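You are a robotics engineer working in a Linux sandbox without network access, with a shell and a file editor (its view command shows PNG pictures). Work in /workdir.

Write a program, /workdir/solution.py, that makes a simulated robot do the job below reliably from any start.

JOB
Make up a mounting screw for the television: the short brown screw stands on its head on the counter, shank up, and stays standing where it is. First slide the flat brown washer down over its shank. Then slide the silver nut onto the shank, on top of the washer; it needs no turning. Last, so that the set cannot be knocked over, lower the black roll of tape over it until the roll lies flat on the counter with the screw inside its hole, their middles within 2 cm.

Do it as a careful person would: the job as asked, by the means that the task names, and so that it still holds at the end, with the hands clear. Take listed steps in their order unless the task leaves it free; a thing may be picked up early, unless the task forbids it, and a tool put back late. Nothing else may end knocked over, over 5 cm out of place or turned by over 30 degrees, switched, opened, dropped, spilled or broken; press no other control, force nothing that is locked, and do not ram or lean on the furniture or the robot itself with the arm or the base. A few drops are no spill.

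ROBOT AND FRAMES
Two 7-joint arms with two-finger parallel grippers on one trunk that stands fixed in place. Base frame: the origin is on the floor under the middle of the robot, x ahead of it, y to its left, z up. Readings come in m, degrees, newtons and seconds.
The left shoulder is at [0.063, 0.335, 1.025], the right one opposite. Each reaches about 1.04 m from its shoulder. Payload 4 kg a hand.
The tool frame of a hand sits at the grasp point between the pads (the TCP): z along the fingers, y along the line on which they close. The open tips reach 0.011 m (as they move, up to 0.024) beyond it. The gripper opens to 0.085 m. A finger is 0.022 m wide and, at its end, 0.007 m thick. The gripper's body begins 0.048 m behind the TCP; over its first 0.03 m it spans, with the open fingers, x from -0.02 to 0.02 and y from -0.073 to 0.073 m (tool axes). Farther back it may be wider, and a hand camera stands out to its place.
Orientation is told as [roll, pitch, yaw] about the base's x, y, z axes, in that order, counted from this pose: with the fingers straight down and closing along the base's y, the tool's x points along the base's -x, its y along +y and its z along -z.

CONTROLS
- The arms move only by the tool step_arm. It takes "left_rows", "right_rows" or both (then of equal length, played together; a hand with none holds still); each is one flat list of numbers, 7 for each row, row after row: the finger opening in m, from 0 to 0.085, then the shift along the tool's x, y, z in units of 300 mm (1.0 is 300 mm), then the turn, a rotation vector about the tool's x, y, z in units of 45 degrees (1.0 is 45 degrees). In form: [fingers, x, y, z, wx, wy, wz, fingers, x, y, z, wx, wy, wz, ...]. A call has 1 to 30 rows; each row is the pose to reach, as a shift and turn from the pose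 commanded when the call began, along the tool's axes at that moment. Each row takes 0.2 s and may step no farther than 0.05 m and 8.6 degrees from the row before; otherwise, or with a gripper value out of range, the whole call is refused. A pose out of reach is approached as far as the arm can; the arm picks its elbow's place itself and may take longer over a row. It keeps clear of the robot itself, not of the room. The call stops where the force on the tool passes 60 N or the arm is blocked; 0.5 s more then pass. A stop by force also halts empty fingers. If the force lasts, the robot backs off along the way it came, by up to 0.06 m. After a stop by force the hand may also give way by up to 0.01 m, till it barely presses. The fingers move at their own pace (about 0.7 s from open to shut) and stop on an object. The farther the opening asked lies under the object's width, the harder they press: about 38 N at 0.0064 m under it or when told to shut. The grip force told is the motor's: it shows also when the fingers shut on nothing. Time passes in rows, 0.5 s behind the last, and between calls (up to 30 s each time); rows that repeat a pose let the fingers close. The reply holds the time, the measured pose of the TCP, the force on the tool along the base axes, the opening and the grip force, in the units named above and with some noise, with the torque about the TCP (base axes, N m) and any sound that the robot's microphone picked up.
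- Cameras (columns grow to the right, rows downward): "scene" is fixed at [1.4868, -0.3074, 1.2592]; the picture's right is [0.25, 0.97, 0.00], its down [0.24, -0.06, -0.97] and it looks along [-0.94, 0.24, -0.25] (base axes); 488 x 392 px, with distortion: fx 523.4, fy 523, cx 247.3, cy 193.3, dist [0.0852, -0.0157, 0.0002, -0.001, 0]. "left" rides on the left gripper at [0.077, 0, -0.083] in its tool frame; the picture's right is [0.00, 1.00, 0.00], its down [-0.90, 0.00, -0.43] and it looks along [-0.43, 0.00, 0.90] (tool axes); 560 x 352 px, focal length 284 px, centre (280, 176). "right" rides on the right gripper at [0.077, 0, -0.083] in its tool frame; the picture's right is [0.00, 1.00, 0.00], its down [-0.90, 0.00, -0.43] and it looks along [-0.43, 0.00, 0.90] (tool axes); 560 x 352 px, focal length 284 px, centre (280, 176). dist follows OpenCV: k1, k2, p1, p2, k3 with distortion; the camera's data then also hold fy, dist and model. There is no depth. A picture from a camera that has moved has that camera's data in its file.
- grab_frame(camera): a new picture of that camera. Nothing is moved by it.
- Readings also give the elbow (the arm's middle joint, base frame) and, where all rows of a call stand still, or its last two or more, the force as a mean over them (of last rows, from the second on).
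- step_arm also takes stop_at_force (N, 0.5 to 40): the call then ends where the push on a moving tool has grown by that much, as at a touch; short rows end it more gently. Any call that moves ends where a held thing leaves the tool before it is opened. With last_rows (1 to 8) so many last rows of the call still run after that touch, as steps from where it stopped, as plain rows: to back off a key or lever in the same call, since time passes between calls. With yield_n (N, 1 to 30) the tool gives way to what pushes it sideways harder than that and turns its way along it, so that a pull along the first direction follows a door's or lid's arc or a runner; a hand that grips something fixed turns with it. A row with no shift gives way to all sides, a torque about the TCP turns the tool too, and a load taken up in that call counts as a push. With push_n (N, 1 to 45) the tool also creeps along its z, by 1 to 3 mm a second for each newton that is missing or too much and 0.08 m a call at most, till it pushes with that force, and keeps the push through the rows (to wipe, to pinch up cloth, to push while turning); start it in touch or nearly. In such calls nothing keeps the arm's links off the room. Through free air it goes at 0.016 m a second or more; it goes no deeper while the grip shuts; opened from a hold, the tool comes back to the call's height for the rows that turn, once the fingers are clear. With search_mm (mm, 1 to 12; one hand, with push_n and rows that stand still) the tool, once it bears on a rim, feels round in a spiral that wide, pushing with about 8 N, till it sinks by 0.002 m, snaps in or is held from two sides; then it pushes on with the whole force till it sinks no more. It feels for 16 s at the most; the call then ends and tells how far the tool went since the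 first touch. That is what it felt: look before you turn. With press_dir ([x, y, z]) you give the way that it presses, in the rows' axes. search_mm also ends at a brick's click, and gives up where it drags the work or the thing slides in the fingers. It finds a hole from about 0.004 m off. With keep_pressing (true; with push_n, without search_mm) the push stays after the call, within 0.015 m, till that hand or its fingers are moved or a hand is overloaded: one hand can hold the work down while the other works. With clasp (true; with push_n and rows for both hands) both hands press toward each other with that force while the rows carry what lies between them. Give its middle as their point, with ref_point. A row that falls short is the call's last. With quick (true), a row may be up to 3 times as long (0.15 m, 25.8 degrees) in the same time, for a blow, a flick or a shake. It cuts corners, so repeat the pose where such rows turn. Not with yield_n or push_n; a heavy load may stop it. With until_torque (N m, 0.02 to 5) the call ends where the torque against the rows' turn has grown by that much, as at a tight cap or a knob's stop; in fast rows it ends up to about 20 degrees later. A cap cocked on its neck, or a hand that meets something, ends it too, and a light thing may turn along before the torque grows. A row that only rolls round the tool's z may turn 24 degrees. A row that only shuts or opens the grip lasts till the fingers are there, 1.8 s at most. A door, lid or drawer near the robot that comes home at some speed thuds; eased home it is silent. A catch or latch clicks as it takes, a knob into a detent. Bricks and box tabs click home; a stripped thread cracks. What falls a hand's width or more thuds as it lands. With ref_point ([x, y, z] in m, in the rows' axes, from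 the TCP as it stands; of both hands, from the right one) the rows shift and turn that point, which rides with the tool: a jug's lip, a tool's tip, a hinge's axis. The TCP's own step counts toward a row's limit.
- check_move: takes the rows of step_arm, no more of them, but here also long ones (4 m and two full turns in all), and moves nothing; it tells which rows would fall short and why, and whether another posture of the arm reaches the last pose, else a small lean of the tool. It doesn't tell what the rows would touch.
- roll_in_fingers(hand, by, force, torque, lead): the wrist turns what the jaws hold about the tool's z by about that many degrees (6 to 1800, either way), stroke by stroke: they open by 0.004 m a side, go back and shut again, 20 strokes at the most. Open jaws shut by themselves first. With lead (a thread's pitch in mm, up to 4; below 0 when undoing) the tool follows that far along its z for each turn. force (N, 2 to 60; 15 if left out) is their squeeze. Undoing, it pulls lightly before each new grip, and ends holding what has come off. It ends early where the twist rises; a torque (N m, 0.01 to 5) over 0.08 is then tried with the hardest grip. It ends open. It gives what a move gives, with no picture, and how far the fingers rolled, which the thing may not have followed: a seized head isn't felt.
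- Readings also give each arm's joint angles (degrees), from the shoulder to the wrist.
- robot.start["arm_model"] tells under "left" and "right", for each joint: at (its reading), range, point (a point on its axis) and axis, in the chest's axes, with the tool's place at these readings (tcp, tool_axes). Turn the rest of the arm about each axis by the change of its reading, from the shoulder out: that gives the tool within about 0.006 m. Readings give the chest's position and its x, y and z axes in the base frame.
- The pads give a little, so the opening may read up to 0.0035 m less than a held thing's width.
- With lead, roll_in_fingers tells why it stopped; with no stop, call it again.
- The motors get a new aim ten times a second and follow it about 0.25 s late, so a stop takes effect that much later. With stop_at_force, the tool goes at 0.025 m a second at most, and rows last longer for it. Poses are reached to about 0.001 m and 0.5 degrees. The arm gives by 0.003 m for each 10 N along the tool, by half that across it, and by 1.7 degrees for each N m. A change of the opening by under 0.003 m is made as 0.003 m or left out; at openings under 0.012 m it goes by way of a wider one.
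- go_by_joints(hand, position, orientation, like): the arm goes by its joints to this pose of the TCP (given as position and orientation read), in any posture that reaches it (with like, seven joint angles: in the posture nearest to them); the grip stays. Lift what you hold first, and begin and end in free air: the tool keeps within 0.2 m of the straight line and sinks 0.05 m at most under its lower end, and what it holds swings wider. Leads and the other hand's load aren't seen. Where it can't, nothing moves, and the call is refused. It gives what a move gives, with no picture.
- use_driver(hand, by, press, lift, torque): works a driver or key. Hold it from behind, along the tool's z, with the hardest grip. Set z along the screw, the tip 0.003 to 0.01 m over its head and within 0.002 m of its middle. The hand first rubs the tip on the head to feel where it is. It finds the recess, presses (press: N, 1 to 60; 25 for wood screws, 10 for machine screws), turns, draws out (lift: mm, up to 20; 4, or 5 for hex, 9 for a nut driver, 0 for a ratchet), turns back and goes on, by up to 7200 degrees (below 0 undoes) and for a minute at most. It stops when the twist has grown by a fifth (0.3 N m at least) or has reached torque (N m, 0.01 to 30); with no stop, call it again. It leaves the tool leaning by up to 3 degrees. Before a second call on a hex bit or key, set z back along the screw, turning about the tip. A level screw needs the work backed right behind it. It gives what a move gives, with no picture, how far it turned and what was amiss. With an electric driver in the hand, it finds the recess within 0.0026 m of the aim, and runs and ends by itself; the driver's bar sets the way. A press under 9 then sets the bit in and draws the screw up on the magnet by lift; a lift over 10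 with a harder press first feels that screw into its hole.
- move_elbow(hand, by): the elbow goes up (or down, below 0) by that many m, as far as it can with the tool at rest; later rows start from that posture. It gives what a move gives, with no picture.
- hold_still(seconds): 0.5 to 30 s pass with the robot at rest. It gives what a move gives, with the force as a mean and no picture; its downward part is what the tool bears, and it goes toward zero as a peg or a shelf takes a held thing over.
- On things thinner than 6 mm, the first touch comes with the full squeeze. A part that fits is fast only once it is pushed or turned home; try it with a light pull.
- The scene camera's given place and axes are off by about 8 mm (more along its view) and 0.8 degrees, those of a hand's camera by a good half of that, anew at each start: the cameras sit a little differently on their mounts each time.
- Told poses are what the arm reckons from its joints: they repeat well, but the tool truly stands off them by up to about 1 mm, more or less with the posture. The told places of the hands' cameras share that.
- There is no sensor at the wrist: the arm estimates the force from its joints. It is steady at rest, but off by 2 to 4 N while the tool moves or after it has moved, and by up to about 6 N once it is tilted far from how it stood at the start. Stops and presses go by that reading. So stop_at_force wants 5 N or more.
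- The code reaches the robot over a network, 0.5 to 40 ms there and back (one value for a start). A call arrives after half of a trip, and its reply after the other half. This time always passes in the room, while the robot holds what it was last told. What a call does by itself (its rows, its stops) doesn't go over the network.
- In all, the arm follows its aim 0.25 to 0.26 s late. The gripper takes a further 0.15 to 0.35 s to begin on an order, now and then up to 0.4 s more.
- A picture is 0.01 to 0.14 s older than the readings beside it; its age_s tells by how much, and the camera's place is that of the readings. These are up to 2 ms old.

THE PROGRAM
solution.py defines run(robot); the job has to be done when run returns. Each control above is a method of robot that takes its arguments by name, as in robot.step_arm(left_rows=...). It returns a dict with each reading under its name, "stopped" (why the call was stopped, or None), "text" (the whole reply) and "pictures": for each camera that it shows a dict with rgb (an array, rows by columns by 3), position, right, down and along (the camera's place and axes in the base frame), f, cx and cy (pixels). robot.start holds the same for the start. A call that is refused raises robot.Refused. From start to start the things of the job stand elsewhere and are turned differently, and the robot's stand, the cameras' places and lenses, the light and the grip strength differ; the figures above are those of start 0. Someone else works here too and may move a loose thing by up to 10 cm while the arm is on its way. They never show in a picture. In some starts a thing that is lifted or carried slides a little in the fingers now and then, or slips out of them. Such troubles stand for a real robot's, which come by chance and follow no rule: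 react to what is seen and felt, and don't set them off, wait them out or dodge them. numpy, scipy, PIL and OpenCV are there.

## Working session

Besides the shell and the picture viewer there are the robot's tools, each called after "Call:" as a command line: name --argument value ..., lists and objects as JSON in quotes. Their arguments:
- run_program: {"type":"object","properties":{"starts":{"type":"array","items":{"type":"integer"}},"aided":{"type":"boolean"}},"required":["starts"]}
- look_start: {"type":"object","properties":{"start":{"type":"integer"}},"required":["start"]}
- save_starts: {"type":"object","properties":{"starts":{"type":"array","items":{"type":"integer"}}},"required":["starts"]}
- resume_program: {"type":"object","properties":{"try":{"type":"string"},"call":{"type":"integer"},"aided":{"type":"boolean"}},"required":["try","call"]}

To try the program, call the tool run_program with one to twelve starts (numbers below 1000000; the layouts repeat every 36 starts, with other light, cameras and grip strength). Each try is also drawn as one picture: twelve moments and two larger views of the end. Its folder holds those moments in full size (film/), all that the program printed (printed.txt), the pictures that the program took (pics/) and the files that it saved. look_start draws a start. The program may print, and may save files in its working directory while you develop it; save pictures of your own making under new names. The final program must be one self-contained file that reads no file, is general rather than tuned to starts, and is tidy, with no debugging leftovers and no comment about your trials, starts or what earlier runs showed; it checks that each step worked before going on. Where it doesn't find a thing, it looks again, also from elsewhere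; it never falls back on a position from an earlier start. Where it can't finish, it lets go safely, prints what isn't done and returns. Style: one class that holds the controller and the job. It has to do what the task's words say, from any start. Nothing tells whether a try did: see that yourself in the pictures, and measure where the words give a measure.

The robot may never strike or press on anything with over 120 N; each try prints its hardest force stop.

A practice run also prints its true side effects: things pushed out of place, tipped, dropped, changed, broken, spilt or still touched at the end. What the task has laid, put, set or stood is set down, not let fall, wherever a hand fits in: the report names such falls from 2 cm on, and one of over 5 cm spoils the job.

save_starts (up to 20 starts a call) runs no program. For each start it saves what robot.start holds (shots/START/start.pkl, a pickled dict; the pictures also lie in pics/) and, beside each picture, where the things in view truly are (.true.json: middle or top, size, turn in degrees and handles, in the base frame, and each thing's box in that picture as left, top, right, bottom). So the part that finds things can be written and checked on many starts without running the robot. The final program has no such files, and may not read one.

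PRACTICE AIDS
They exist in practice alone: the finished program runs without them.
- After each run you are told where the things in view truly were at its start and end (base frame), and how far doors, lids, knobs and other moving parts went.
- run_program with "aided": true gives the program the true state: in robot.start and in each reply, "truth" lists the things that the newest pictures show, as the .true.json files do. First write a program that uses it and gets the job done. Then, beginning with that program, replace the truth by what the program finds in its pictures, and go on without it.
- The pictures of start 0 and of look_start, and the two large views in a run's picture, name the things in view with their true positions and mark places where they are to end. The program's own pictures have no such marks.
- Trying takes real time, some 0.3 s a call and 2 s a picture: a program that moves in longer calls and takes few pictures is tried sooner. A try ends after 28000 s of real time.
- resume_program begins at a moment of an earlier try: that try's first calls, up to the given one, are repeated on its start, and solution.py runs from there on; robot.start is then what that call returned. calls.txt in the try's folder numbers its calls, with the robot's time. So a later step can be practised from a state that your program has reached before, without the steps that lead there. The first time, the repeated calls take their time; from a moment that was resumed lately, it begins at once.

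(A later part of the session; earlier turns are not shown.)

```bash
cd /workdir; cat -n dev/arm.py
```

```text
     1	
     2	
     3	class Job:
     4	    """The controller of the two arms and the job that they do."""
     5	
     6	    def __init__(self, robot):
     7	        self.robot = robot
     8	        self.state = dict(robot.start)
     9	        self.aim = {hand: self.pose(hand) for hand in SHOULDER}
    10	        self.grip = dict.fromkeys(SHOULDER, OPEN)
    11	        self.mount = {hand: np.zeros(6) for hand in SHOULDER}
    12	        self.calibrated = set()
    13	        self.hand = None
    14	        self.held = None
    15	        self.base = "screw"  # becomes "stack" once the washer hides the screw's head
    16	        self.places = {}
    17	        self.hints = {kind: [] for kind in RADIUS}
    18	
    19	    # ------------------------------------------------------------------ arms
    20	
    21	    @staticmethod
    22	    def turn(axis, degrees):
    23	        return Rotation.from_euler(axis, degrees, degrees=True).as_matrix()
    24	
    25	    @staticmethod
    26	    def bearing(vector):
    27	        return np.degrees(np.arctan2(vector[1], vector[0]))
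    28	
    29	    @staticmethod
    30	    def apart(one, other):
    31	        """The distance between two places, seen from above."""
    32	        return np.linalg.norm((one - other)[:2])
    33	
    34	    @staticmethod
    35	    def slant(axes):
    36	        return np.degrees(np.arccos(np.clip(axes[2, 2], -1, 1)))
    37	
    38	    @staticmethod
    39	    def tip(opening):
    40	        """How far the finger tips reach beyond the TCP; they swing on links."""
    41	        return np.sqrt(0.057 ** 2 - (opening / 2 - 6 * MM) ** 2) - 32.8 * MM
    42	
    43	    def attitude(self, heading, lean=0.0):
    44	        """Tool axes with the camera toward heading and the fingers leaning out that way (degrees)."""
    45	        return self.turn("z", heading) @ self.turn("y", -lean) @ np.diag([1.0, -1.0, -1.0])
    46	
    47	    def pose(self, hand):
    48	        axes = Rotation.from_euler("xyz", self.state[hand + "_orientation"], degrees=True).as_matrix()
    49	        return np.array(self.state[hand + "_position"]), axes @ np.diag([-1.0, 1.0, -1.0])
    50	
    51	    def reaches(self, hand, place, heading, lean):
    52	        wrist = place + WORK_HEIGHT * UP - WRIST * self.attitude(heading, lean)[:, 2]
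    53	        return SPAN[0] < np.linalg.norm(wrist - SHOULDER[hand]) < SPAN[1]
    54	
    55	    def least_lean(self, hand, place, swing=0.0):
    56	        """The least lean at which the hand can work at place, heading swing degrees off its arm's line."""
    57	        heading = self.bearing(place - SHOULDER[hand]) + swing
    58	        return next((lean for lean in range(0, 70, 2) if self.reaches(hand, place, heading, lean)), 90)
    59	
    60	    def follow(self, poses, feel=False):
    61	        """Take the working hand through poses, one for each row; with feel, only till it touches."""
    62	        hand = self.hand
    63	        start, start_axes = self.aim[hand]
    64	        rows = []
    65	        for place, axes in poses:
    66	            twist = Rotation.from_matrix(start_axes.T @ axes).as_rotvec(degrees=True)
    67	            rows += [self.grip[hand], *(start_axes.T @ (place - start) / 0.3).tolist(), *(twist / 45).tolist()]
    68	        options = {"stop_at_force": TOUCH} if feel else {}
    69	        self.state.update(self.robot.step_arm(**{hand + "_rows": rows}, **options))
    70	        stopped = self.state["stopped"] or ""
    71	        reached, reached_axes = self.pose(hand)
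    72	        place, axes = poses[-1]
    73	        if "row's line" in stopped:
    74	            way = place - start
    75	            place = start + way * np.clip((reached - start) @ way / max(way @ way, 1e-12), 0, 1)
    76	        elif stopped or np.linalg.norm(reached - place) > 4 * MM:
    77	            place, axes = reached, reached_axes
    78	        self.aim[hand] = place, axes
    79	        if self.held and ("left the tool" in stopped or not self.grips(self.held.kind)):
    80	            self.places[self.held.kind] = np.r_[self.held_pose()[0][:2], COUNTER]
    81	            self.held = None
    82	            raise RuntimeError("it slipped out of the fingers")
    83	
    84	    def move(self, place=None, axes=None, grip=None, speed=0.2, feel=False, rest=0):
    85	        """Take the working hand straight to a pose, and let it rest there for so many rows."""
    86	        start, start_axes = self.aim[self.hand]
    87	        shift = np.zeros(3) if place is None else place - start
    88	        twist = Rotation.from_matrix(np.eye(3) if axes is None else axes @ start_axes.T).as_rotvec()
    89	        if grip is not None:
    90	            self.grip[self.hand] = grip
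    91	        count = max(np.linalg.norm(shift) / (0.2 * speed), np.degrees(np.linalg.norm(twist)) / 8)
    92	        count = int(np.clip(np.ceil(count), 1, 30 - rest))
    93	        shares = np.r_[np.arange(1, count + 1) / count, np.ones(rest)]
    94	        self.follow([(start + share * shift, Rotation.from_rotvec(share * twist).as_matrix() @ start_axes)
    95	                     for share in shares], feel)
    96	
    97	    def grips(self, kind):
    98	        return abs(self.state[self.hand + "_width"] - PARTS[kind].width) < 3.5 * MM
    99	
   100	    def rise(self, height):
   101	        """Go straight up till the tool is that high over the counter."""
   102	        place = self.aim[self.hand][0]
   103	        if place[2] < COUNTER + height - 2 * MM:
   104	            self.move(np.r_[place[:2], COUNTER + height], speed=0.1)
   105	
   106	    def park(self):
   107	        self.rise(WORK_HEIGHT)
   108	        place = PARK * np.array([1, np.sign(SHOULDER[self.hand][1]), 1])
   109	        self.move(place, self.attitude(self.bearing(place - SHOULDER[self.hand])), grip=OPEN)
   110	
   111	    def use(self, hand):
   112	        """Make this the working hand, with the other one out of its way."""
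   113	        if self.hand not in (None, hand):
   114	            self.park()
   115	        self.hand = hand
   116	
   117	    def get_ready(self):
   118	        """Park both hands with the elbows up and the wrists in the middle of their range."""
   119	        for self.hand, shoulder in SHOULDER.items():
   120	            side = np.sign(shoulder[1])
   121	            place = PARK * np.array([1, side, 1]) + 0.04 * UP
   122	            heading = self.bearing(place - shoulder)
   123	            self.rise(place[2] - COUNTER)
   124	            self.move(place)
   125	            for _ in range(4):
   126	                with suppress(self.robot.Refused):
   127	                    self.state.update(self.robot.go_by_joints(
   128	                        hand=self.hand, position=place.tolist(), orientation=[0.0, 0.0, float(heading % 360 - 180)],
   129	                        like=[float(-side * heading), 0.0, 0.0, 80.0, 0.0, 100.0, 0.0]))
   130	                    self.aim[self.hand] = place, self.attitude(heading)
   131	                    break
   132	                unwind = np.clip(self.state[self.hand + "_joint angles"][-1], -60, 60)
   133	                self.move(place - 0.04 * UP, self.turn("z", unwind) @ self.aim[self.hand][1])
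   134	        self.hand = None
   135	
   136	    def look(self):
   137	        """A picture with the working hand at rest; that is also the time to match its aim to its readings."""
   138	        self.state.update(self.robot.hold_still(seconds=0.5))
   139	        (place, axes), (aim, aim_axes) = self.pose(self.hand), self.aim[self.hand]
   140	        self.aim[self.hand] = place + 0.6 * np.clip(aim - place, -MM, MM), aim_axes
   141	        picture = self.robot.grab_frame(camera=self.hand)["pictures"][self.hand]
   142	        return self.make_view(self.hand, picture, place, axes, self.state[self.hand + "_width"])
   143	
   144	    def best_hand(self, *places):
   145	        """The hand that reaches all these places with the least lean."""
   146	        def effort(hand):
   147	            lean = max(self.least_lean(hand, place) for place in places)
   148	            return lean + 10 * max(np.linalg.norm(place - SHOULDER[hand]) for place in places) - (hand == self.hand)
   149	        return min(SHOULDER, key=effort)
   150	
   151	    def look_over(self, place):
   152	        """A picture from high up with the camera looking straight down, as near to place as it gets."""
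   153	        self.rise(WORK_HEIGHT)
   154	        shoulder = SHOULDER[self.hand]
   155	        heading = self.bearing(place - shoulder)
   156	        distance = np.clip(np.linalg.norm((place - shoulder)[:2]) - 0.04, 0.36, 0.74)
   157	        spot = shoulder + self.turn("z", heading) @ [distance, 0, COUNTER + 0.16 - shoulder[2]]
   158	        self.move(spot, self.attitude(heading, 25), grip=OPEN)
   159	        return self.look()
   160	
   161	    def look_at(self, place, swing=0.0):
   162	        """A picture from close by, with place between the open fingers."""
   163	        self.rise(WORK_HEIGHT)
   164	        lean = min(self.least_lean(self.hand, place), 60)
   165	        axes = self.attitude(self.bearing(place - SHOULDER[self.hand]), lean) @ self.turn("z", swing)
   166	        self.move(place + axes[:, 2] * WORK_HEIGHT / axes[2, 2], axes, grip=OPEN)
   167	        return self.look()
   168	
   169	    def look_round(self, place):
   170	        """Pictures of a place from three sides, each taken only when it is asked for."""
   171	        yield self.look_at(place)
   172	        front = self.aim[self.hand]
   173	        for swing in (120, -120):
   174	            view = self.look_at(place, swing)
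   175	            self.move(*front)
   176	            yield view
```

```bash
cd /workdir; cat -n dev/vision.py
```

```text
     1	
     2	    # ------------------------------------------------------------------ pictures
     3	
     4	    def make_view(self, hand, picture, place, axes, gap):
     5	        """Bundle a hand camera's picture with the pose and the opening that the tool had for it."""
     6	        image = cv2.GaussianBlur(picture["rgb"].astype(np.float32), (0, 0), 0.6)
     7	        red, blue = image[::4, ::4, 0], image[::4, ::4, 2]
     8	        bright = red >= np.median(red)
     9	        return SimpleNamespace(
    10	            hand=hand, image=image, place=place, axes=axes, gap=gap, f=picture["f"],
    11	            centre=np.array([picture["cx"], picture["cy"]]) - 0.5,
    12	            tint=float(np.median(blue[bright] / (red[bright] + 1))))
    13	
    14	    def camera(self, view, mount=None):
    15	        """Place and axes of the camera; mount is its shift (m) and turn (rad) on the hand."""
    16	        mount = self.mount[view.hand] if mount is None else mount
    17	        return (view.place + view.axes @ (MOUNT_PLACE + mount[:3]),
    18	                view.axes @ MOUNT_AXES @ Rotation.from_rotvec(mount[3:]).as_matrix())
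    19	
    20	    def project(self, view, points):
    21	        eye, axes = self.camera(view)
    22	        local = (points - eye) @ axes
    23	        return local[..., :2] / np.maximum(local[..., 2:], 1e-3) * view.f + view.centre
    24	
    25	    def in_sight(self, view, points):
    26	        """Which points lie within the picture and not behind a finger."""
    27	        pixels = self.project(view, points)
    28	        seen = ((pixels > 3) & (pixels < np.array(view.image.shape[1::-1]) - 4)).all(-1)
    29	        eye = MOUNT_PLACE + self.mount[view.hand][:3]
    30	        rays = (points - view.place) @ view.axes - eye
    31	        for side in (FINGER_SIDE, 0.0, -FINGER_SIDE):
    32	            share = np.minimum((eye[0] - side) / np.maximum(-rays[..., :1], 1e-6), 1)
    33	            x, y, z = np.moveaxis(eye + share * rays, -1, 0)
    34	            beyond = np.abs(y) - view.gap / 2
    35	            seen &= (x > FINGER_SIDE + MM) | (z > self.tip(view.gap) + 2 * MM) | (beyond < -MM) | (beyond > 0.03)
    36	        return seen
    37	
    38	    @staticmethod
    39	    def sample(image, pixels):
    40	        flat = pixels.reshape(-1, pixels.shape[-2], 2).astype(np.float32)
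    41	        colours = cv2.remap(image, flat, None, cv2.INTER_LINEAR, borderMode=cv2.BORDER_REPLICATE)
    42	        return colours.reshape(pixels.shape[:-1] + (3,))
    43	
    44	    @staticmethod
    45	    def model(kind, eye, tint):
    46	        """The edges that a part shows to an eye, in mm from the middle of its underside.
    47	
    48	        Each is (points, which of them show, the colour change on crossing outward).
    49	        """
    50	        angle = np.arange(90) * 2 * np.pi / 90
    51	        bearing = np.arctan2(eye[1], eye[0])
    52	        facing, aside = np.cos(angle - bearing), np.abs(np.sin(angle - bearing))
    53	        everywhere = np.ones(angle.size, bool)
    54	        off_brown = np.array([-0.35 * tint, 0.0, 1.0]) * 2.3
    55	        off_grey = np.array([tint, 0.0, -1.0]) * 3.0
    56	        lighter = np.full(3, 0.4)
    57	
    58	        def ring(radius, near, far):
    59	            wall_shows = facing * np.hypot(eye[0], eye[1]) > radius
    60	            return np.c_[radius * np.cos(angle), radius * np.sin(angle), np.where(wall_shows, near, far)]
    61	
    62	        def not_behind(radius, half_width):
    63	            return (facing > 0) | (radius * aside > half_width)
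    64	
    65	        def shank():
    66	            side = np.array([-np.sin(bearing), np.cos(bearing), 0.0]) * 2.5
    67	            rise = np.linspace(8.0, 20.5, 14)[:, None] * UP
    68	            for points in (rise[::-1] - side, rise + side):
    69	                behind = points + (points - eye) * ((points[:, 2] - 5.33) / (eye[2] - points[:, 2]))[:, None]
    70	                yield points, np.hypot(behind[:, 0], behind[:, 1]) > 11.5, off_brown
    71	
    72	        rim = 13.16 + 0.305 * np.cos(10 * angle)
    73	        if kind == "washer":
    74	            return [(ring(rim, 0.4, 1.8), everywhere, off_brown),
    75	                    (ring(2.8, 2.5, 0.5)[::3], (aside < 0.8)[::3], -off_brown)]
    76	        if kind == "stack":
    77	            return [(ring(rim, 0.4, 1.8) + UP * PARTS["washer"].seat / MM, not_behind(rim, 8.0), off_brown)]
    78	        if kind == "screw":
    79	            head = 10.46 + 0.23 * np.cos(10 * angle)
    80	            return [(ring(head, 3.76, 5.33), not_behind(head, 4.0), off_brown), *shank()]
    81	        hexagon, bore = ring(8.5 + 0.4 * np.cos(6 * angle), 7.6, 7.6), ring(4.1, 8.0, 8.0)
    82	        on_washer = UP * PARTS["nut"].seat / MM
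    83	        if kind == "nut":
    84	            return [(hexagon, everywhere, off_grey), (bore, everywhere, 0.3 * lighter - off_grey)]
    85	        if kind == "topped":
    86	            return [(hexagon + on_washer, everywhere, (off_grey - lighter) / 2),
    87	                    (bore + on_washer, everywhere, lighter)]
    88	        return [(ring(31.0, 0.5, 19.0), everywhere, lighter), (ring(20.45, 19.0, 19.0), everywhere, -lighter)]
    89	
    90	    def trace(self, view, kind, place, axes):
    91	        """The model's edge points in sight, with their pixels, normals and colour changes; None if few are."""
    92	        eye = axes.T @ (self.camera(view)[0] - place) / MM
    93	        rows = []
    94	        for points, shown, change in self.model(kind, eye, view.tint):
    95	            pixels = self.project(view, place + points * MM @ axes.T)
    96	            along = np.gradient(pixels, axis=0)
    97	            normals = np.c_[-along[:, 1], along[:, 0]] / (np.hypot(*along.T)[:, None] + 1e-9)
    98	            rows.append(np.c_[points * MM, pixels, normals, np.tile(change, (len(points), 1))][shown])
    99	        rows = np.vstack(rows)
   100	        seen = self.in_sight(view, place + rows[:, :3] @ axes.T)
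   101	        return np.split(rows[seen], [3, 5, 7], axis=1) if seen.mean() > 0.55 else None
   102	
   103	    def contrast(self, view, pixels, normals, change):
   104	        """The colour step across the normals, and the same measured against the brightness there."""
   105	        outer = self.sample(view.image, pixels + 0.75 * normals)
   106	        inner = self.sample(view.image, pixels - 0.75 * normals)
   107	        step = ((outer - inner) * change).sum(-1)
   108	        return step, step / ((outer + inner).mean(-1) / 2 + 20)
   109	
   110	    def merit(self, view, pixels, normals, change):
   111	        return np.tanh(self.contrast(view, pixels, normals, change)[1] / 0.25).mean(-1)
   112	
   113	    def find_edges(self, view, pixels, normals, change, reach):
   114	        """For each model point, how far along its normal the picture's edge lies, and how strong it is."""
   115	        offsets = np.arange(-reach - 0.5, reach + 0.51, 0.25)
   116	        step, strength = self.contrast(view, pixels + offsets[:, None, None] * normals, normals, change)
   117	        columns = np.arange(len(pixels))
   118	        best = np.argmax((strength * (1 - 0.3 * (offsets[:, None] / reach) ** 2))[1:-1], axis=0) + 1
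   119	        for _ in range(3):
   120	            climb = np.argmax([step[best + k, columns] for k in (-1, 0, 1)], axis=0) - 1
   121	            best = np.clip(best + climb, 1, len(offsets) - 2)
   122	        low, top, high = (step[best + k, columns] for k in (-1, 0, 1))
   123	        between = np.clip((high - low) / (2 * np.maximum(2 * top - low - high, 1e-6)), -1, 1)
   124	        return offsets[best] + 0.25 * between, strength[best, columns]
   125	
   126	    def search(self, view, kind, place, axes, window, depth):
   127	        """The best place for a model on a grid within window, and within depth up or down."""
   128	        edges = self.trace(view, kind, place, axes)
   129	        if not edges:
   130	            return place
   131	        pixels, normals, change = (column[::2] for column in edges[1:])
   132	        eye = self.camera(view)[0]
   133	        scale = view.f / np.linalg.norm(place - eye)
   134	        stride = min(1.2 * MM, 1.2 / scale)
   135	        steps = np.arange(-(window // stride), window // stride + 1) * stride
   136	        places = place + np.stack(np.meshgrid(steps, steps, 0.0), -1).reshape(-1, 3)
   137	        zoom_step = 1.5 / (RADIUS[kind] * scale)
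   138	        count = round(depth / (eye[2] - place[2]) / zoom_step)
   139	        zooms = 1 + np.arange(-count, count + 1) * zoom_step
   140	        middles, outline = self.project(view, places)[:, None], pixels - self.project(view, place)
   141	        merits = np.array([self.merit(view, middles + outline * zoom, normals, change) for zoom in zooms])
   142	        zoom, spot = np.unravel_index(np.argmax(merits), merits.shape)
   143	        return eye + (places[spot] - eye) / zooms[zoom]
   144	
   145	    def fit(self, view, kind, place, axes=np.eye(3), window=4 * MM, depth=0.0, tilt=0.0):
   146	        """Fit a part's model to a picture, starting within window of place.
   147	
   148	        It may also rise or sink by about depth (m) and tip by about tilt (rad).
   149	        The score is the share of its edges that were found.
   150	        """
   151	        result = SimpleNamespace(kind=kind, view=view, place=place, axes=axes, score=0.0)
   152	        place = self.search(view, kind, place, axes, window, depth)
   153	        scale = view.f / np.linalg.norm(place - self.camera(view)[0])
   154	        freedom = np.array([1.0, 1.0, depth, tilt, tilt, 1.0, BLEED])
   155	        total = np.zeros(7)
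   156	        for stage, reach in enumerate((3.0, 2.0, 1.5, 1.25, 1.0, 2.0)):
   157	            if stage == 1 and LOBES[kind] > 1:
   158	                turns = [axes @ self.turn("z", 360 / LOBES[kind] * k / 8) for k in range(8)]
   159	                traces = [self.trace(view, kind, place, turned) for turned in turns]
   160	                axes = turns[np.argmax([self.merit(view, *edges[1:]) if edges else -1 for edges in traces])]
   161	            edges = self.trace(view, kind, place, axes)
   162	            if not edges:
   163	                return result
   164	            points, pixels, normals, change = edges
   165	            darker = -np.sign(change.sum(1))
   166	            offset, strength = self.find_edges(
   167	                view, pixels + (darker * total[6] * BLEED)[:, None] * normals, normals, change, reach)
   168	            hits = np.clip(strength / 0.06 - 0.5, 0, 1) * (np.abs(offset) < 0.5 + 0.2 * MM * scale)
   169	            found = SimpleNamespace(kind=kind, view=view, place=place, axes=axes, score=float(hits.mean()))
   170	            arms = points @ axes.T
   171	            motions = [np.broadcast_to(a, arms.shape) for a in np.eye(3)] + [np.cross(a, arms) for a in np.eye(3)]
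   172	            slopes = [((self.project(view, place + arms + 1e-5 * m) - pixels) * normals).sum(1) / 1e-5 for m in motions]
   173	            slopes = np.array(slopes + [darker]).T * freedom
   174	            step = np.zeros(7)
   175	            for _ in range(4):
   176	                weight = np.clip(strength / 0.2, 0, 1) / (1 + ((offset - slopes @ step) / (0.3 * reach)) ** 2) ** 2
   177	                weighted = slopes.T * weight
   178	                step = np.linalg.solve(weighted @ slopes + np.eye(7), weighted @ offset - total)
   179	            total += step
   180	            place = place + (step * freedom)[:3]
   181	            axes = Rotation.from_rotvec((step * freedom)[3:6]).as_matrix() @ axes
   182	        return found
   183	
   184	    def plan_view(self, view, kind, height):
   185	        """The picture redrawn from above for things at a height, ten cells to the part's radius.
   186	
   187	        Gives the cells' places, which of them count, their brightness and their likeness to the part's colour.
   188	        """
   189	        eye, axes = self.camera(view)
   190	        extent = min(1.4 * (eye[2] - COUNTER), 0.45)
   191	        middle = eye + axes[:, 2] * (COUNTER - eye[2]) / axes[2, 2]
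   192	        steps = np.arange(-extent, extent, RADIUS[kind] / 10)
   193	        grid = np.stack(np.broadcast_arrays(middle[0] + steps[:, None], middle[1] + steps, COUNTER + height), -1)
   194	        top = self.sample(view.image, self.project(view, grid))
   195	        ground = cv2.medianBlur(np.clip(top, 0, 255).astype(np.uint8), 55).astype(np.float32)
   196	        red, _, blue = np.moveaxis(np.log((top + 8) / (ground + 8)), -1, 0)
   197	        if kind == "nut":
   198	            likeness = np.clip((blue - red) / 0.2, -1, 1)
   199	        elif kind == "tape":
   200	            likeness = np.clip(-red / 0.7, 0, 1) - np.clip((red - blue) / 0.3, 0, 1)
   201	        else:
   202	            likeness = np.minimum(np.clip(-blue / 0.6, 0, 1), np.clip((red - blue) / 0.15, 0, 1))
   203	        near, far = TAPE_AREA if kind == "tape" else PARTS_AREA
   204	        counts = self.in_sight(view, grid) & ((grid[..., :2] > near) & (grid[..., :2] < far)).all(-1)
   205	        return grid, counts, blue, likeness
   206	
   207	    @staticmethod
   208	    def mean_over(image, patch):
   209	        return cv2.filter2D(image, -1, patch / patch.sum())
   210	
   211	    @staticmethod
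   212	    def peaks(response, least):
   213	        """The cells of the five highest peaks of a response."""
   214	        cells = np.argwhere((response == cv2.dilate(response, np.ones((15, 15)))) & (response > least))
   215	        return sorted(map(tuple, cells), key=lambda cell: -response[cell])[:5]
   216	
   217	    def candidates(self, view, kind):
   218	        """Places on the counter where the picture shows a spot of the part's colour and size."""
   219	        height = {"screw": 5, "stack": 7, "washer": 1, "nut": 8, "tape": 15}[kind] * MM
   220	        grid, counts, brightness, likeness = self.plan_view(view, kind, height)
   221	        distance = np.hypot(*np.mgrid[-17:18, -17:18])
   222	
   223	        def mean(image, inner, outer):
   224	            return self.mean_over(image, (distance >= inner) & (distance < outer))
   225	
   226	        response = mean(likeness, 6.5 if kind in ("tape", "stack") else 3, 9.5) - mean(np.abs(likeness), 12, 17)
   227	        if kind == "nut":
   228	            response = response / 2 + np.minimum(mean(brightness, 5.5, 8.5) - mean(brightness, 0, 3.5), 1) / 2
   229	        return [np.r_[grid[cell][:2], COUNTER] for cell in self.peaks(response * counts, 0.12)]
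   230	
   231	    def on_edge(self, view, kind):
   232	        """Poses in which the part may stand on edge: from above it is then a bar of its colour."""
   233	        part = PARTS[kind]
   234	        grid, counts, _, likeness = self.plan_view(view, kind, 0.65 * part.width)
   235	        half = 5 * part.height / RADIUS[kind]
   236	        turns = [self.turn("z", direction) for direction in range(0, 180, 10)]
   237	        responses = []
   238	        for axes in turns:
   239	            across, along = np.abs(np.tensordot(axes[:2, :2].T, np.mgrid[-19:20, -19:20], 1))
   240	            beyond = np.maximum(across - half, along - 10)
   241	            ends = (beyond > 2) & (beyond < 7) & (across < half + 1)
   242	            responses.append(self.mean_over(likeness, beyond < 0) - self.mean_over(np.abs(likeness), ends) / 2
   243	                             - self.mean_over(np.abs(likeness), (beyond > 1.5) & (beyond < 5)))
   244	        response, best = np.max(responses, 0) * counts, np.argmax(responses, 0)
   245	        around = np.array([self.turn("z", angle)[:, 0] for angle in range(0, 360, 6)]) * 1.65 * RADIUS[kind]
   246	        return [SimpleNamespace(middle=np.r_[grid[cell][:2], COUNTER + part.width / 2],
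   247	                                axes=turns[best[cell]] @ self.turn("y", 90),
   248	                                score=response[cell] - 1.5 * self.clutter(view, grid[cell] + around))
   249	                for cell in self.peaks(response, 0.25)]
   250	
   251	    def clutter(self, view, points):
   252	        """How far a picture is from showing plain counter at these points."""
   253	        shade = np.log(self.sample(view.image, self.project(view, points)) + 20)
   254	        return shade.std(0).mean() + 0.3 * (1 - self.in_sight(view, points).mean())
   255	
   256	    def fit_on_counter(self, view, kind, place, window):
   257	        """Fit a part that lies on the counter; a fit at the wrong scale loses its score."""
   258	        found = self.fit(view, kind, place, window=window, depth=2 * MM if view.hand in self.calibrated else 20 * MM)
   259	        eye = self.camera(view)[0]
   260	        found.score *= np.exp(-((found.place[2] - COUNTER) / (eye[2] - COUNTER) / 0.2) ** 6)
   261	        if kind == "screw" and found.score > 0.3:
   262	            beneath = eye + (found.place - eye) * (COUNTER - eye[2]) / (found.place[2] - eye[2])
   263	            found.score *= self.fit_on_counter(view, "washer", beneath, 5 * MM).score < 0.7
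   264	        found.place = np.r_[found.place[:2], COUNTER]
   265	        return found
   266	
   267	    def flats(self, found):
   268	        """The direction that one of the nut's sides faces, in degrees; a streak on its top runs to each."""
   269	        angle = np.arange(120) * 2 * np.pi / 120
   270	        circles = np.array([np.c_[r * np.cos(angle), r * np.sin(angle), np.full(120, 7.9)] for r in (5.5, 6.2, 6.9, 7.4)])
   271	        shade = np.log(self.sample(found.view.image, self.project(found.view, found.place + circles * MM)) + 20)
   272	        shade = shade.mean((0, 2))
   273	        streaks = np.abs(2 * shade - np.roll(shade, 4) - np.roll(shade, -4))
   274	        return np.degrees(np.angle(streaks @ np.exp(6j * angle))) / 6
   275	
   276	    def detect(self, view, kind):
   277	        """Fits of the part at the picture's candidates, the best first."""
   278	        fits = [self.fit_on_counter(view, kind, place, 0.3 * RADIUS[kind]) for place in self.candidates(view, kind)]
   279	        return sorted(fits, key=lambda found: -found.score)
   280	
   281	    def fit_askew(self, view, kind):
   282	        """The best fit of a part that fell at the screw: beside it, leaning on it, or caught on top of it."""
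   283	        part, radius, screw = PARTS[kind], RADIUS[kind], self.places[self.base]
   284	        sight = self.camera(view)[0] - screw
   285	        starts = [(0.0, np.eye(3), radius + 20 * MM), (part.seat, np.eye(3), 15 * MM)]
   286	        for direction in range(0, 360, 30):
   287	            for tilt in (18, 38, 60):
   288	                axes = self.turn("z", direction) @ self.turn("y", tilt)
   289	                if axes[:, 2] @ sight > 0.3 * np.linalg.norm(sight):
   290	                    starts.append((radius * np.sin(np.radians(tilt)), axes, radius + 12 * MM))
   291	                    starts += [(SHANK_TOP - 2 * MM, axes, 4 * MM)] * (kind != "tape")
   292	        fits = [self.fit(view, kind, screw + height * UP, axes, window, depth=MM, tilt=0.1)
   293	                for height, axes, window in starts]
   294	        for found in fits:
   295	            found.middle = found.place + found.axes[:, 2] * part.height / 2
   296	            if self.apart(found.middle, screw) < 7 * MM and found.middle[2] < COUNTER + 16 * MM:
   297	                found.score = 0.0  # the screw itself is there
   298	        return max(fits, key=lambda found: found.score)
   299	
   300	    def free_spot(self, view, kind):
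   301	        """The place beside the screw, and not toward the counter's edge, where a picture shows the barest counter."""
   302	        disc = np.mgrid[-12:13, -12:13, 0:1].reshape(3, -1).T / 12
   303	        disc = disc[np.linalg.norm(disc, axis=1) <= 1] * (RADIUS[kind] + 12 * MM)
   304	        away = [self.turn("z", direction) @ [RADIUS[kind] + 34 * MM, 0, 0] for direction in range(-90, 91, 30)]
   305	        return min(self.places[self.base] + away, key=lambda spot: self.clutter(view, spot + disc))
```

```bash
cd /workdir; cat -n dev/job.py
```

```text
     1	
     2	    # ------------------------------------------------------------------ finding
     3	
     4	    def note(self, view, kinds):
     5	        """Keep the likely places of these parts that a picture shows."""
     6	        for kind in kinds:
     7	            self.hints[kind] += [found for found in self.detect(view, kind) if found.score > SURE - 0.1]
     8	
     9	    def inspect(self, kind, place):
    10	        """Look at a place from close by, and if need be from one side too. Gives the part's fit there, or None."""
    11	        for swing in (0, 35):
    12	            view = self.look_at(place, swing)
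    13	            found = self.fit_on_counter(view, kind, place, 18 * MM)
    14	            if found.score > SURE:
    15	                return found
    16	            self.note(view, [kind])
    17	            if found.score < 0.35:
    18	                break
    19	        return None
    20	
    21	    def find(self, kind):
    22	        """Search the counter for a part till a close look shows it, beginning where it was seen last."""
    23	        lookouts = [np.r_[spot, COUNTER] for spot in LOOKOUTS]
    24	        last = self.places.pop(kind, None)
    25	        if last is not None:
    26	            lookouts = [last] + sorted(lookouts, key=lambda spot: np.linalg.norm(spot - last))
    27	            self.hints[kind] = []
    28	        screw = [] if kind == self.base else [self.places[self.base]]
    29	        in_vain = []
    30	        while True:
    31	            hints = [hint for hint in self.hints[kind]
    32	                     if sum(np.linalg.norm(hint.place - place) < 12 * MM for place in in_vain) <= (hint.score > CLEAR)]
    33	            if hints and len(in_vain) < len(LOOKOUTS):
    34	                hint = max(hints, key=lambda hint: hint.score)
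    35	                self.hints[kind] = [other for other in hints if np.linalg.norm(other.place - hint.place) > 12 * MM]
    36	                self.use(self.best_hand(hint.place, *screw))
    37	                found = self.inspect(kind, hint.place)
    38	                if found:
    39	                    self.places[kind] = found.place
    40	                    return found
    41	                in_vain.append(hint.place)
    42	                if hint.score > CLEAR:
    43	                    lookouts.insert(0, hint.place)
    44	            elif lookouts:
    45	                self.note(self.look_over(lookouts.pop(0)), {kind, *(part for part in PARTS if part not in self.places)})
    46	            else:
    47	                raise LookupError(f"the {kind} is nowhere to be seen")
    48	
    49	    def calibrate(self):
    50	        """Work out how the camera sits on the working hand, from pictures of the screw from all sides."""
    51	        hand, place = self.hand, self.places[self.base]
    52	        heading = self.bearing(place - SHOULDER[hand])
    53	        self.rise(WORK_HEIGHT)
    54	        fits = []
    55	        for swing, ahead, aside, above in ((0, 0, 0, 60), (-70, 0, 0, 0), (-70, -70, 0, 0), (0, -30, 60, 0),
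    56	                                           (0, -30, -60, 0), (70, -70, 0, 0), (70, 0, 0, 0), (0, 0, 0, 0)):
    57	            spot = place + self.turn("z", heading + swing) @ [ahead, aside, above] * MM
    58	            lean = self.least_lean(hand, spot)
    59	            self.move(spot + (45 + lean) * MM * UP, self.attitude(heading, lean) @ self.turn("z", -swing), grip=OPEN)
    60	            fits.append(self.fit(self.look(), self.base, place, window=18 * MM, depth=20 * MM))
    61	        middle = 5.5 * MM * UP
    62	
    63	        def errors(guess, good):
    64	            misses = []
    65	            for found in good:
    66	                seen, expected = ((point + middle - eye) @ axes for point, (eye, axes) in (
    67	                    (found.place, self.camera(found.view)), (np.r_[guess[6:], COUNTER], self.camera(found.view, guess[:6]))))
    68	                misses += list((expected[:2] / expected[2] - seen[:2] / seen[2]) * found.view.f / 0.3)
    69	            return np.r_[misses, guess[:3] / (6 * MM), guess[3:6] / 0.008]
    70	
    71	        for _ in range(3):
    72	            good = [found for found in fits if found.score > SURE]
    73	            solved = least_squares(errors, np.r_[self.mount[hand], place[:2]], x_scale=MM, loss="soft_l1", args=(good,))
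    74	            self.mount[hand], place = solved.x[:6], np.r_[solved.x[6:], COUNTER]
    75	            fits = [self.fit(found.view, self.base, place, window=0) for found in fits]
    76	        if sum(found.score > SURE and np.linalg.norm(found.place - place) < MM for found in fits) < 6:
    77	            self.mount[hand] = np.zeros(6)
    78	            self.find(self.base)
    79	            raise RuntimeError("the pictures of the screw disagree")
    80	        self.places[self.base] = place
    81	        self.calibrated.add(hand)
    82	
    83	    # ------------------------------------------------------------------ handling
    84	
    85	    def stance(self, place, *leans):
    86	        """The heading nearest to the arm's line with which the hand works at place with these leans."""
    87	        line = self.bearing(place - SHOULDER[self.hand])
    88	        return next((line + swing for swing in (0, 20, -20, 40, -40, 60, -60)
    89	                     if all(self.reaches(self.hand, place, line + swing, lean) for lean in leans)), line)
    90	
    91	    def plan_grasp(self, found):
    92	        """Heading and lean that take a part by two flats, clear of the screw, and reach the screw as well."""
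    93	        part, screw = PARTS[found.kind], self.places[self.base]
    94	        line = self.bearing(found.place - SHOULDER[self.hand])
    95	        pitch = 60 if found.kind == "nut" else 15
    96	        first = (self.flats(found) + 90 - line) % pitch if found.kind == "nut" else 0
    97	
    98	        def lean_for(swing):
    99	            return max(self.least_lean(self.hand, found.place, swing), self.least_lean(self.hand, screw))
   100	
   101	        def effort(swing):
   102	            x, y, _ = np.abs((screw - found.place) @ self.turn("z", line + swing))
   103	            finger = np.array([FINGER_SIDE + 0.3 * MM * lean_for(swing), 6 * MM])
   104	            room = np.linalg.norm(np.maximum(np.abs([x, y - (part.width + part.spare) / 2 - 6 * MM]) - finger, 0))
   105	            return abs(swing) + 3 * lean_for(swing) + 30 * max(RADIUS[self.base] + 6 * MM - room, 0) / MM
   106	
   107	        swing = min((swing for swing in np.arange(first - 180, 180, pitch) if abs(swing) < 110), key=effort)
   108	        return line + swing, min(lean_for(swing), 68)
   109	
   110	    def grasp_point(self, kind, place, heading, lean):
   111	        """The TCP's place when the fingers grip a part with their lowest corners on the counter."""
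   112	        tips = self.turn("z", heading) @ [min(0.7 * lean, 6.5) * MM, 0, FINGER_SIDE * np.sin(np.radians(lean))]
   113	        return place + tips - self.attitude(heading, lean)[:, 2] * self.tip(PARTS[kind].width)
   114	
   115	    def grasp(self, kind, place, heading, lean):
   116	        """Feel for the counter round a part and shut the fingers on it. Gives the heading at which they hold it."""
   117	        part = PARTS[kind]
   118	        opening = part.width + part.spare
   119	        point = self.grasp_point(kind, place, heading, lean)
   120	        growth = (self.tip(part.width) - self.tip(opening)) * np.cos(np.radians(lean))
   121	        self.move(point + (6 * MM - growth) * UP, speed=0.025, feel=True)
   122	        self.move(point - (growth + 8 * MM) * UP, speed=0.01, feel=True)
   123	        floor = self.pose(self.hand)[0][2] + growth - point[2]
   124	        if abs(floor) > 2.2 * MM:
   125	            raise RuntimeError("the fingers did not come down on the counter")
   126	        # A grip on two corners is wider than one on two flats, and lets the part swivel.
   127	        for swing in part.swings:
   128	            if swing:
   129	                self.move(grip=opening, rest=3)
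   130	            self.move(self.grasp_point(kind, place, heading + swing, lean) + (floor + part.clearance) * UP,
   131	                      self.attitude(heading + swing, lean))
   132	            self.move(grip=part.width - 8 * MM, rest=4)
   133	            if self.state[self.hand + "_width"] < part.width + 0.2 * MM:
   134	                break
   135	        return heading + swing
   136	
   137	    def pick(self, found):
   138	        """Take a part that lies flat by its sides and lift it a little."""
   139	        kind, part = found.kind, PARTS[found.kind]
   140	        heading, lean = self.plan_grasp(found)
   141	        self.move(self.grasp_point(kind, found.place, heading, lean) + CARRY_HEIGHT * UP,
   142	                  self.attitude(heading, lean), grip=part.width + part.spare, rest=2)
   143	        found = self.fit_on_counter(self.look(), kind, found.place, 6 * MM)
   144	        if found.score < SURE:
   145	            raise RuntimeError("it is no longer where it was")
   146	        heading = self.grasp(kind, found.place, heading, lean)
   147	        found = self.fit(self.look(), kind, found.place, found.axes, window=5 * MM)
   148	        if not self.grips(kind) or found.score < SURE - 0.2:
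   149	            raise RuntimeError("the fingers did not take it")
   150	        # What lies close to the screw is drawn away first, lest its edge catch under the head.
   151	        away = found.place - self.places[self.base]
   152	        shift = away * max((RADIUS[kind] + RADIUS[self.base] + 8 * MM) / np.linalg.norm(away) - 1, 0)
   153	        self.held = SimpleNamespace(kind=kind, home=found.place + shift, home_heading=heading, heading=heading,
   154	                                    lean=lean)
   155	        self.hold_as(found)
   156	        if shift.any():
   157	            self.carry(self.held.home + MM * UP, speed=0.02)
   158	        self.carry(self.held.home + CARRY_HEIGHT * UP, speed=0.06)
   159	
   160	    def hold_as(self, found):
   161	        """Keep a fit of the held part as its pose in the hand."""
   162	        self.held.place = found.view.axes.T @ (found.place - found.view.place)
   163	        self.held.axes = found.view.axes.T @ found.axes
   164	
   165	    def held_pose(self):
   166	        place, axes = self.pose(self.hand)
   167	        return place + axes @ self.held.place, axes @ self.held.axes
   168	
   169	    def carrying_pose(self, target, tilt=0.0):
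   170	        """The tool's pose with the middle of the held part's underside at target and its far side tilted up."""
   171	        axes = self.attitude(self.held.heading, self.held.lean)
   172	        upright = -self.attitude(self.held.heading, tilt)[:, 2]
   173	        axes = Rotation.align_vectors(upright, axes @ self.held.axes[:, 2])[0].as_matrix() @ axes
   174	        return target - axes @ self.held.place, axes
   175	
   176	    def carry(self, target, tilt=0.0, **options):
   177	        self.move(*self.carrying_pose(target, tilt), **options)
   178	
   179	    def release(self, kind):
   180	        """Open the fingers a little and draw them up and away."""
   181	        if self.held:
   182	            self.places[kind] = np.r_[self.held_pose()[0][:2], COUNTER]
   183	            self.held = None
   184	        self.move(grip=max(PARTS[kind].width + PARTS[kind].spare, self.grip[self.hand]), rest=4)
   185	        self.rise(WORK_HEIGHT)
   186	
   187	    def put_back(self, kind):
   188	        """Set the part down where it was taken from, if it is still held, and get the fingers clear."""
   189	        with suppress(RuntimeError):
   190	            if self.held:
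   191	                self.carry(np.r_[self.held_pose()[0][:2], COUNTER + CARRY_HEIGHT + 8 * MM], speed=0.03)
   192	                self.held.heading = self.held.home_heading
   193	                self.carry(self.held.home + (CARRY_HEIGHT + 8 * MM) * UP)
   194	                self.carry(self.held.home - 6 * MM * UP, speed=0.012, feel=True)
   195	        self.release(kind)
   196	
   197	    def lay_flat(self, kind, around):
   198	        """Look for a fallen part near around; if it rests at a slant or on the screw, lay it on the bare counter.
   199	
   200	        Tells whether it was seen.
   201	        """
   202	        part, screw = PARTS[kind], self.places[self.base]
   203	        fits = (self.fit_askew(view, kind, around) for view in self.look_round(around))
   204	        found = next((found for found in fits if found.score > SURE), None)
   205	        if not found:
   206	            return False
   207	        tilt, gap = self.slant(found.axes), self.apart(found.middle, screw) - RADIUS[kind] - RADIUS[self.base]
   208	        spot = self.places[kind] = np.r_[found.middle[:2], COUNTER]
   209	        if tilt < 10 and gap > -3 * MM:
   210	            return True
   211	        if gap < 15 * MM:
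   212	            spot = self.places[kind] = self.free_spot(self.look_at(screw), kind)
   213	        # The fingers take it at the two ends of its level diameter.
   214	        downhill = self.bearing(found.axes[:, 2] if tilt > 10 else found.middle - screw)
   215	        line, lean = self.bearing(around - SHOULDER[self.hand]), min(self.least_lean(self.hand, around), 60)
   216	        axes = self.attitude(line, lean) @ self.turn("z", 90 - (downhill - line + 90) % 180)
   217	        point = found.middle + self.turn("z", downhill) @ [4 * MM, 0, -3 * MM] - axes[:, 2] * self.tip(part.width)
   218	        self.move(np.r_[point[:2], COUNTER + WORK_HEIGHT + RADIUS[kind]], axes, grip=part.width + part.spare)
   219	        self.move(point, speed=0.025, feel=True)
   220	        self.move(grip=part.width - 8 * MM, rest=4)
   221	        if abs(self.state[self.hand + "_width"] - part.width) < 5 * MM:
   222	            height = COUNTER + CARRY_HEIGHT + self.tip(part.width) + RADIUS[kind] * np.sin(np.radians(tilt))
   223	            self.move(np.r_[point[:2], height], speed=0.03)
   224	            axes = self.attitude(line, max(lean, 35 * (tilt > 55)))
   225	            point = spot - axes[:, 2] * self.tip(part.width)
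   226	            self.move(np.r_[point[:2], height], axes, speed=0.1)
   227	            self.move(point, speed=0.025, feel=True)
   228	        self.release(kind)
   229	        return True
   230	
   231	    def measure_held(self, view):
   232	        """Measure anew how the part sits in the fingers."""
   233	        kind = self.held.kind
   234	        found = self.fit(view, kind, *self.held_pose(), window=5 * MM, depth=4 * MM * (kind == "tape"), tilt=0.1)
   235	        if found.score < SURE - 0.2 or self.slant(found.axes) > 12:
   236	            raise RuntimeError("it has shifted in the fingers")
   237	        self.hold_as(found)
   238	
   239	    def take_aim(self):
   240	        """Hold the part just short of the screw and measure both in one picture. Gives the screw's place."""
   241	        held, screw = self.held, self.places[self.base]
   242	        entry = PARTS[held.kind].entry
   243	        held.heading = self.stance(screw, *(held.lean + tilt for *_, tilt in entry))
   244	        short = [-RADIUS[held.kind] - 16 * MM, 0, SHANK_TOP + (entry[0][2] + 2) * MM]
   245	        self.carry(screw + self.turn("z", held.heading) @ short)
   246	        view = self.look()
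   247	        self.measure_held(view)
   248	        found = self.fit_on_counter(view, self.base, screw, 6 * MM)
   249	        if found.score < SURE:
   250	            self.put_back(held.kind)
   251	            self.find(self.base)
   252	            raise RuntimeError("the screw is no longer where it was")
   253	        self.places[self.base] = found.place
   254	        return found.place
   255	
   256	    def enter(self, tip, entry):
   257	        """Lead the held part's hole onto the tip of the shank. Tells whether it went on."""
   258	        ahead = self.turn("z", self.held.heading)[:, 0]
   259	        rows, *columns = np.transpose(entry)
   260	        path = zip(*(np.interp(np.arange(rows[-1] + 1), rows, column) for column in columns))
   261	        poses = [self.carrying_pose(tip + (x * ahead + z * UP) * MM, tilt) for x, z, tilt in path]
   262	        self.move(*poses[0], speed=0.03, rest=1)
   263	        self.follow(poses[1:])
   264	        return self.held_pose()[0][2] < tip[2] - 2 * MM
   265	
   266	    def thread(self):
   267	        """Lower the held part over the screw till it rests on its seat, and let go of it there."""
   268	        kind, part = self.held.kind, PARTS[self.held.kind]
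   269	        for attempt in range(THREADINGS):
   270	            screw = self.take_aim()
   271	            # Later attempts spiral out round the measured place.
   272	            spread = min(0.8 * part.play, 1.5 * MM) * np.sqrt(max(attempt - 1, 0))
   273	            entered = self.enter(screw + self.turn("z", 137.5 * attempt) @ [spread, 0, SHANK_TOP], part.entry)
   274	            over = np.r_[self.held_pose()[0][:2], COUNTER]
   275	            if entered:
   276	                for _ in range(2):
   277	                    self.carry(over + (part.seat - 4 * MM) * UP, speed=0.008, feel=True)
   278	                    if self.held_pose()[0][2] < COUNTER + part.seat + 2.5 * MM:
   279	                        self.release(kind)
   280	                        return
   281	            self.carry(over + (SHANK_TOP + (part.entry[0][2] + 2) * MM) * UP, speed=0.02)
   282	        raise RuntimeError("it does not go over the shank")
   283	
   284	    def is_seated(self, kind):
   285	        """Whether a picture, from one side or another, shows the part level at its place round the screw."""
   286	        part, screw = PARTS[kind], self.places[self.base]
   287	        for view in self.look_round(screw):
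   288	            found = self.fit(view, part.seated, screw, window=part.play + 3 * MM, tilt=0.1 * (kind == "tape"))
   289	            if found.score > SURE and self.slant(found.axes) < 4 and self.apart(found.place, screw) < part.play + 3 * MM:
   290	                return True
   291	        return False
   292	
   293	    # ------------------------------------------------------------------ the job
   294	
   295	    def locate(self, kind):
   296	        """Find a part with a calibrated camera; one that fell and is not seen lying flat may stand on edge."""
   297	        last = self.places.get(kind)
   298	        try:
   299	            found = self.find(kind)
   300	        except LookupError:
   301	            if last is None:
   302	                raise
   303	            spots = [self.places[self.base], *self.candidates(self.look_over(last), kind)]
   304	            if not any(self.lay_flat(kind, spot) for spot in spots):
   305	                raise
   306	            found = self.find(kind)
   307	        if self.hand not in self.calibrated:
   308	            self.calibrate()
   309	            found = self.inspect(kind, found.place)
   310	        if not found:
   311	            raise RuntimeError("it is no longer where it was")
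   312	        return found
   313	
   314	    def fit_part(self, kind):
   315	        """Bring one part onto the screw, starting over after any mishap."""
   316	        for _ in range(GRASPS):
   317	            try:
   318	                found = self.locate(kind)
   319	                if self.apart(found.place, self.places[self.base]) > RADIUS[kind] + RADIUS[self.base] - 3 * MM:
   320	                    self.pick(found)
   321	                    self.thread()
   322	            except RuntimeError as trouble:
   323	                print(f"{kind}: {trouble}")
   324	                self.put_back(kind)
   325	            screw = self.places[self.base]
   326	            if self.apart(self.places[kind], screw) < RADIUS[kind] + 25 * MM:
   327	                if self.is_seated(kind):
   328	                    return
   329	                self.lay_flat(kind, screw)
   330	        raise LookupError(f"no way was found to bring the {kind} onto the screw")
   331	
   332	    def work(self):
   333	        """Do the whole job, and say what is left of it if it cannot be finished."""
   334	        to_do = list(PARTS)
   335	        try:
   336	            for hand in SHOULDER:
   337	                view = self.make_view(hand, self.robot.start["pictures"][hand], *self.pose(hand), OPEN)
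   338	                self.note(view, ["screw", *PARTS])
   339	            self.get_ready()
   340	            self.find("screw")
   341	            while to_do:
   342	                self.fit_part(to_do[0])
   343	                if to_do.pop(0) == "washer":
   344	                    self.base = "stack"
   345	                    self.places["stack"] = self.places["washer"]
   346	            if self.is_seated("nut"):
   347	                print("Done: washer and nut are on the screw, and the tape lies round it.")
   348	            else:
   349	                print("Not confirmed: the nut is not seen on the screw inside the tape.")
   350	        except (LookupError, self.robot.Refused) as trouble:
   351	            print(f"Not done: {', '.join(to_do)} not in place; {trouble}")
   352	        if self.hand:
   353	            with suppress(self.robot.Refused):
   354	                if self.held:
   355	                    self.put_back(self.held.kind)
   356	                self.park()
   357	
   358	
   359	def run(robot):
   360	    Job(robot).work()
```

```bash
cd /workdir; cat dev/debug.py; echo ------; cat dev/exp7.py; echo -----; cat summ.py; echo ----; cat lg.sh
```

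```text
import pickle,traceback
def run(robot):
    np.set_printoptions(suppress=True,precision=2,linewidth=220)
    j=Job(robot); views=[]; log=open('log.txt','w'); ctx=[]; last={}
    def L(*a): print(f"{j.state['t']:6.1f}",'  '*len(ctx),*a,file=log,flush=True)
    gf=robot.grab_frame
    moves=[]
    def rec(name,k):
        r=getattr(robot,name)(**k); moves.append((name,k,{a:b for a,b in r.items() if a not in ('pictures','truth')},'/'.join(ctx),j.hand)); return r
    class R:
        start=robot.start; Refused=robot.Refused
        def __getattr__(s,n): return getattr(robot,n)
        def step_arm(s,**k): return rec('step_arm',k)
        def go_by_joints(s,**k): return rec('go_by_joints',k)
        def hold_still(s,**k): return rec('hold_still',k)
        def grab_frame(s,camera):
            r=gf(camera=camera); p,A=j.pose(camera)
            views.append(dict(r['pictures'][camera],p=p,R=A,hand=camera,width=j.state[camera+'_width'],truth=r.get('truth',[]),tag='/'.join(ctx),mount=j.mount[camera].copy(),held=j.held and dict(vars(j.held)),t=j.state['t']))
            T={t['name'].split()[-1]:(t['centre'],t.get('tilt')) for t in r.get('truth',[]) if t['name'].split()[-1] in RADIUS}
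            ch={k:v for k,v in T.items() if last.get(k)!=v}; last.update(T)
            L('PIC',len(views)-1,camera,ch or ''); return r
    j.robot=R()
    def wrap(name,show=None,quiet=False):
        f=getattr(j,name)
        def g(*a,**k):
            if not quiet: L(name,*[x for x in a if isinstance(x,(str,np.ndarray))]); ctx.append(name)
            try: r=f(*a,**k)
            finally:
                if not quiet: ctx.pop()
            if show: show(r,*a,**k)
            return r
        setattr(j,name,g)
    for n in ('find','locate','lay_flat','inspect','pick','take_aim','thread','put_back','release','look_over','park'): wrap(n)
    wrap('is_seated',lambda r,*a:L('seated',r))
    wrap('calibrate',lambda r:L('mount',j.mount[j.hand][:3]*1000,np.degrees(j.mount[j.hand][3:]),j.places[j.base]*1000))
    wrap('plan_grasp',lambda r,f:L('grasp',j.hand,np.array(r)),True)
    wrap('hold_as',lambda r,f:L('held',j.held.place*1000,'tilt',np.degrees(f.axes[:2,2]),'w',j.state[j.hand+'_width'],j.state[j.hand+'_grasp_force']),True)
    wrap('note',lambda r,v,ks:L('hints',{k:[(round(float(h.score),2),h.place[:2].round(3).tolist()) for h in j.hints[k]] for k in ks}),True)
    wrap('detect',quiet=True); det=j.detect; mute=[0]
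    def det2(*a):
        mute[0]=1
        try: return det(*a)
        finally: mute[0]=0
    j.detect=det2
    fa=j.fit_askew
    def fa2(*a):
        mute[0]=1
        try: r=fa(*a)
        finally: mute[0]=0
        L('askew',round(r.score,2),(r.middle-j.places[j.base])*1000,'tilt',round(j.slant(r.axes)),'dir',round(j.bearing(r.axes[:,2]))); return r
    j.fit_askew=fa2
    wrap('fit',lambda r,*a,**k:mute[0] or L('fit',r.kind,r.place*1000,round(r.score,2)),True)
    fo=j.follow
    def follow(poses,feel=False):
        h=j.hand; place=poses[-1][0]; held=j.held
        try: fo(poses,feel)
        finally:
            r=j.state['stopped']
            if r or feel or 'enter' in ctx or np.linalg.norm(j.pose(h)[0]-place)>.003 or (held and not j.held):
                L('move',(j.pose(h)[0]-place)*1000, 'part-screw' if j.held else '',(j.held_pose()[0]-j.places[j.base])*1000 if j.held else '',j.state[h+'_wrist_force'],j.state[h+'_width'],(r or '')[:90])
    j.follow=follow
    wrap('grasp',lambda r,*a:L('gripped',round(r-a[2]),j.state[j.hand+'_width'],j.state[j.hand+'_wrist_force']))
    wrap('enter',lambda r,*a:L('entered',r))
    import builtins
    globals()['print']=lambda *a,**k:(builtins.print(*a,**k),None if k else L('***',*a))
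    try: j.work()
    except Exception: traceback.print_exc(); L(traceback.format_exc())
    pickle.dump(views,open('frames.pkl','wb')); pickle.dump(moves,open('moves.pkl','wb'))
------

# practice only: let parts go over the screw, and leave the recovery to the program
_enter=Job.enter
def enter(self,tip,entry):
    kind=self.held.kind; n=self.__dict__.setdefault('drops',{}); n[kind]=n.get(kind,0)+1
    if n[kind]>DROPS.get(kind,0): return _enter(self,tip,entry)
    rng=self.__dict__.setdefault('rng',np.random.default_rng(int(tip[0]*1e6)))
    part=PARTS[kind]; ahead=self.turn('z',self.held.heading)[:,0]; x,z,tilt=entry[0][1:]
    u=rng.uniform(.25,1.25 if kind=='washer' else 1.0); start=-RADIUS[kind]/MM-16; v=min(u,1)
    self.carry(tip+ahead*(start+(x-start)*v)*MM+(z+2-2*v)*MM*UP,tilt*v,speed=.03)
    if u>1: self.carry(tip+ahead*(-2+rng.uniform(0,2.5))*MM+rng.uniform(0,2)*MM*UP,tilt,speed=.02)
    self.release(kind)
    self.look_at(self.places[self.base]); T={t['name'].split()[-1]:t for t in self.robot.grab_frame(camera=self.hand)['truth']}
    t=T.get(kind); print('DROP',kind,round(u,2),'->',t and ((np.array(t['centre'])-self.places[self.base])*1000).round(),t and t['tilt'],'screw tilt',T.get('screw',{}).get('tilt'))
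    raise RuntimeError('dropped')
Job.enter=enter
-----
import sys,glob,re,pickle,numpy as np
for d in sorted(glob.glob(sys.argv[1])):
    L=open(d+'/log.txt').read(); ev=[]
    for l in L.split('\n'):
        m=re.search(r'gripped (\S+) (\S+)',l)
        if m: ev.append(f'g{m[1]}:{float(m[2])*1000:.1f}')
        m=re.search(r'locate (\w+)',l)
        if m and 'File' not in l: ev.append('|'+m[1][0].upper())
        if ' lay_flat' in l and 'File' not in l: ev.append('LAYFLAT')
        if 'entered' in l: ev.append('in' if 'True' in l else 'BLOCKED')
        if 'seated True' in l: ev.append('ok')
        if 'seated False' in l: ev.append('NOTSEATED')
        if ' look_over' in l: ev.append('lo')
        if '***' in l: ev.append('['+l.split('***')[1].strip()[:40]+']')
        if 'Error' in l and 'raise' not in l and '***' not in l: ev.append(l.strip()[:60])
    print(d.split('/')[-1],' '.join(ev))
----
#!/bin/bash
# compact log
awk '/ calibrate$/{c=1} / mount /{c=0} !(c && (/fit /||/PIC [0-9]+ (left|right) $/))' $1/log.txt | sed -e 's/stopped in row \([0-9]*\) ([a-z ]*): the force on the tool changed.*/TOUCH r\1/' -e 's/  */ /g' | cut -c1-${2:-170}
```

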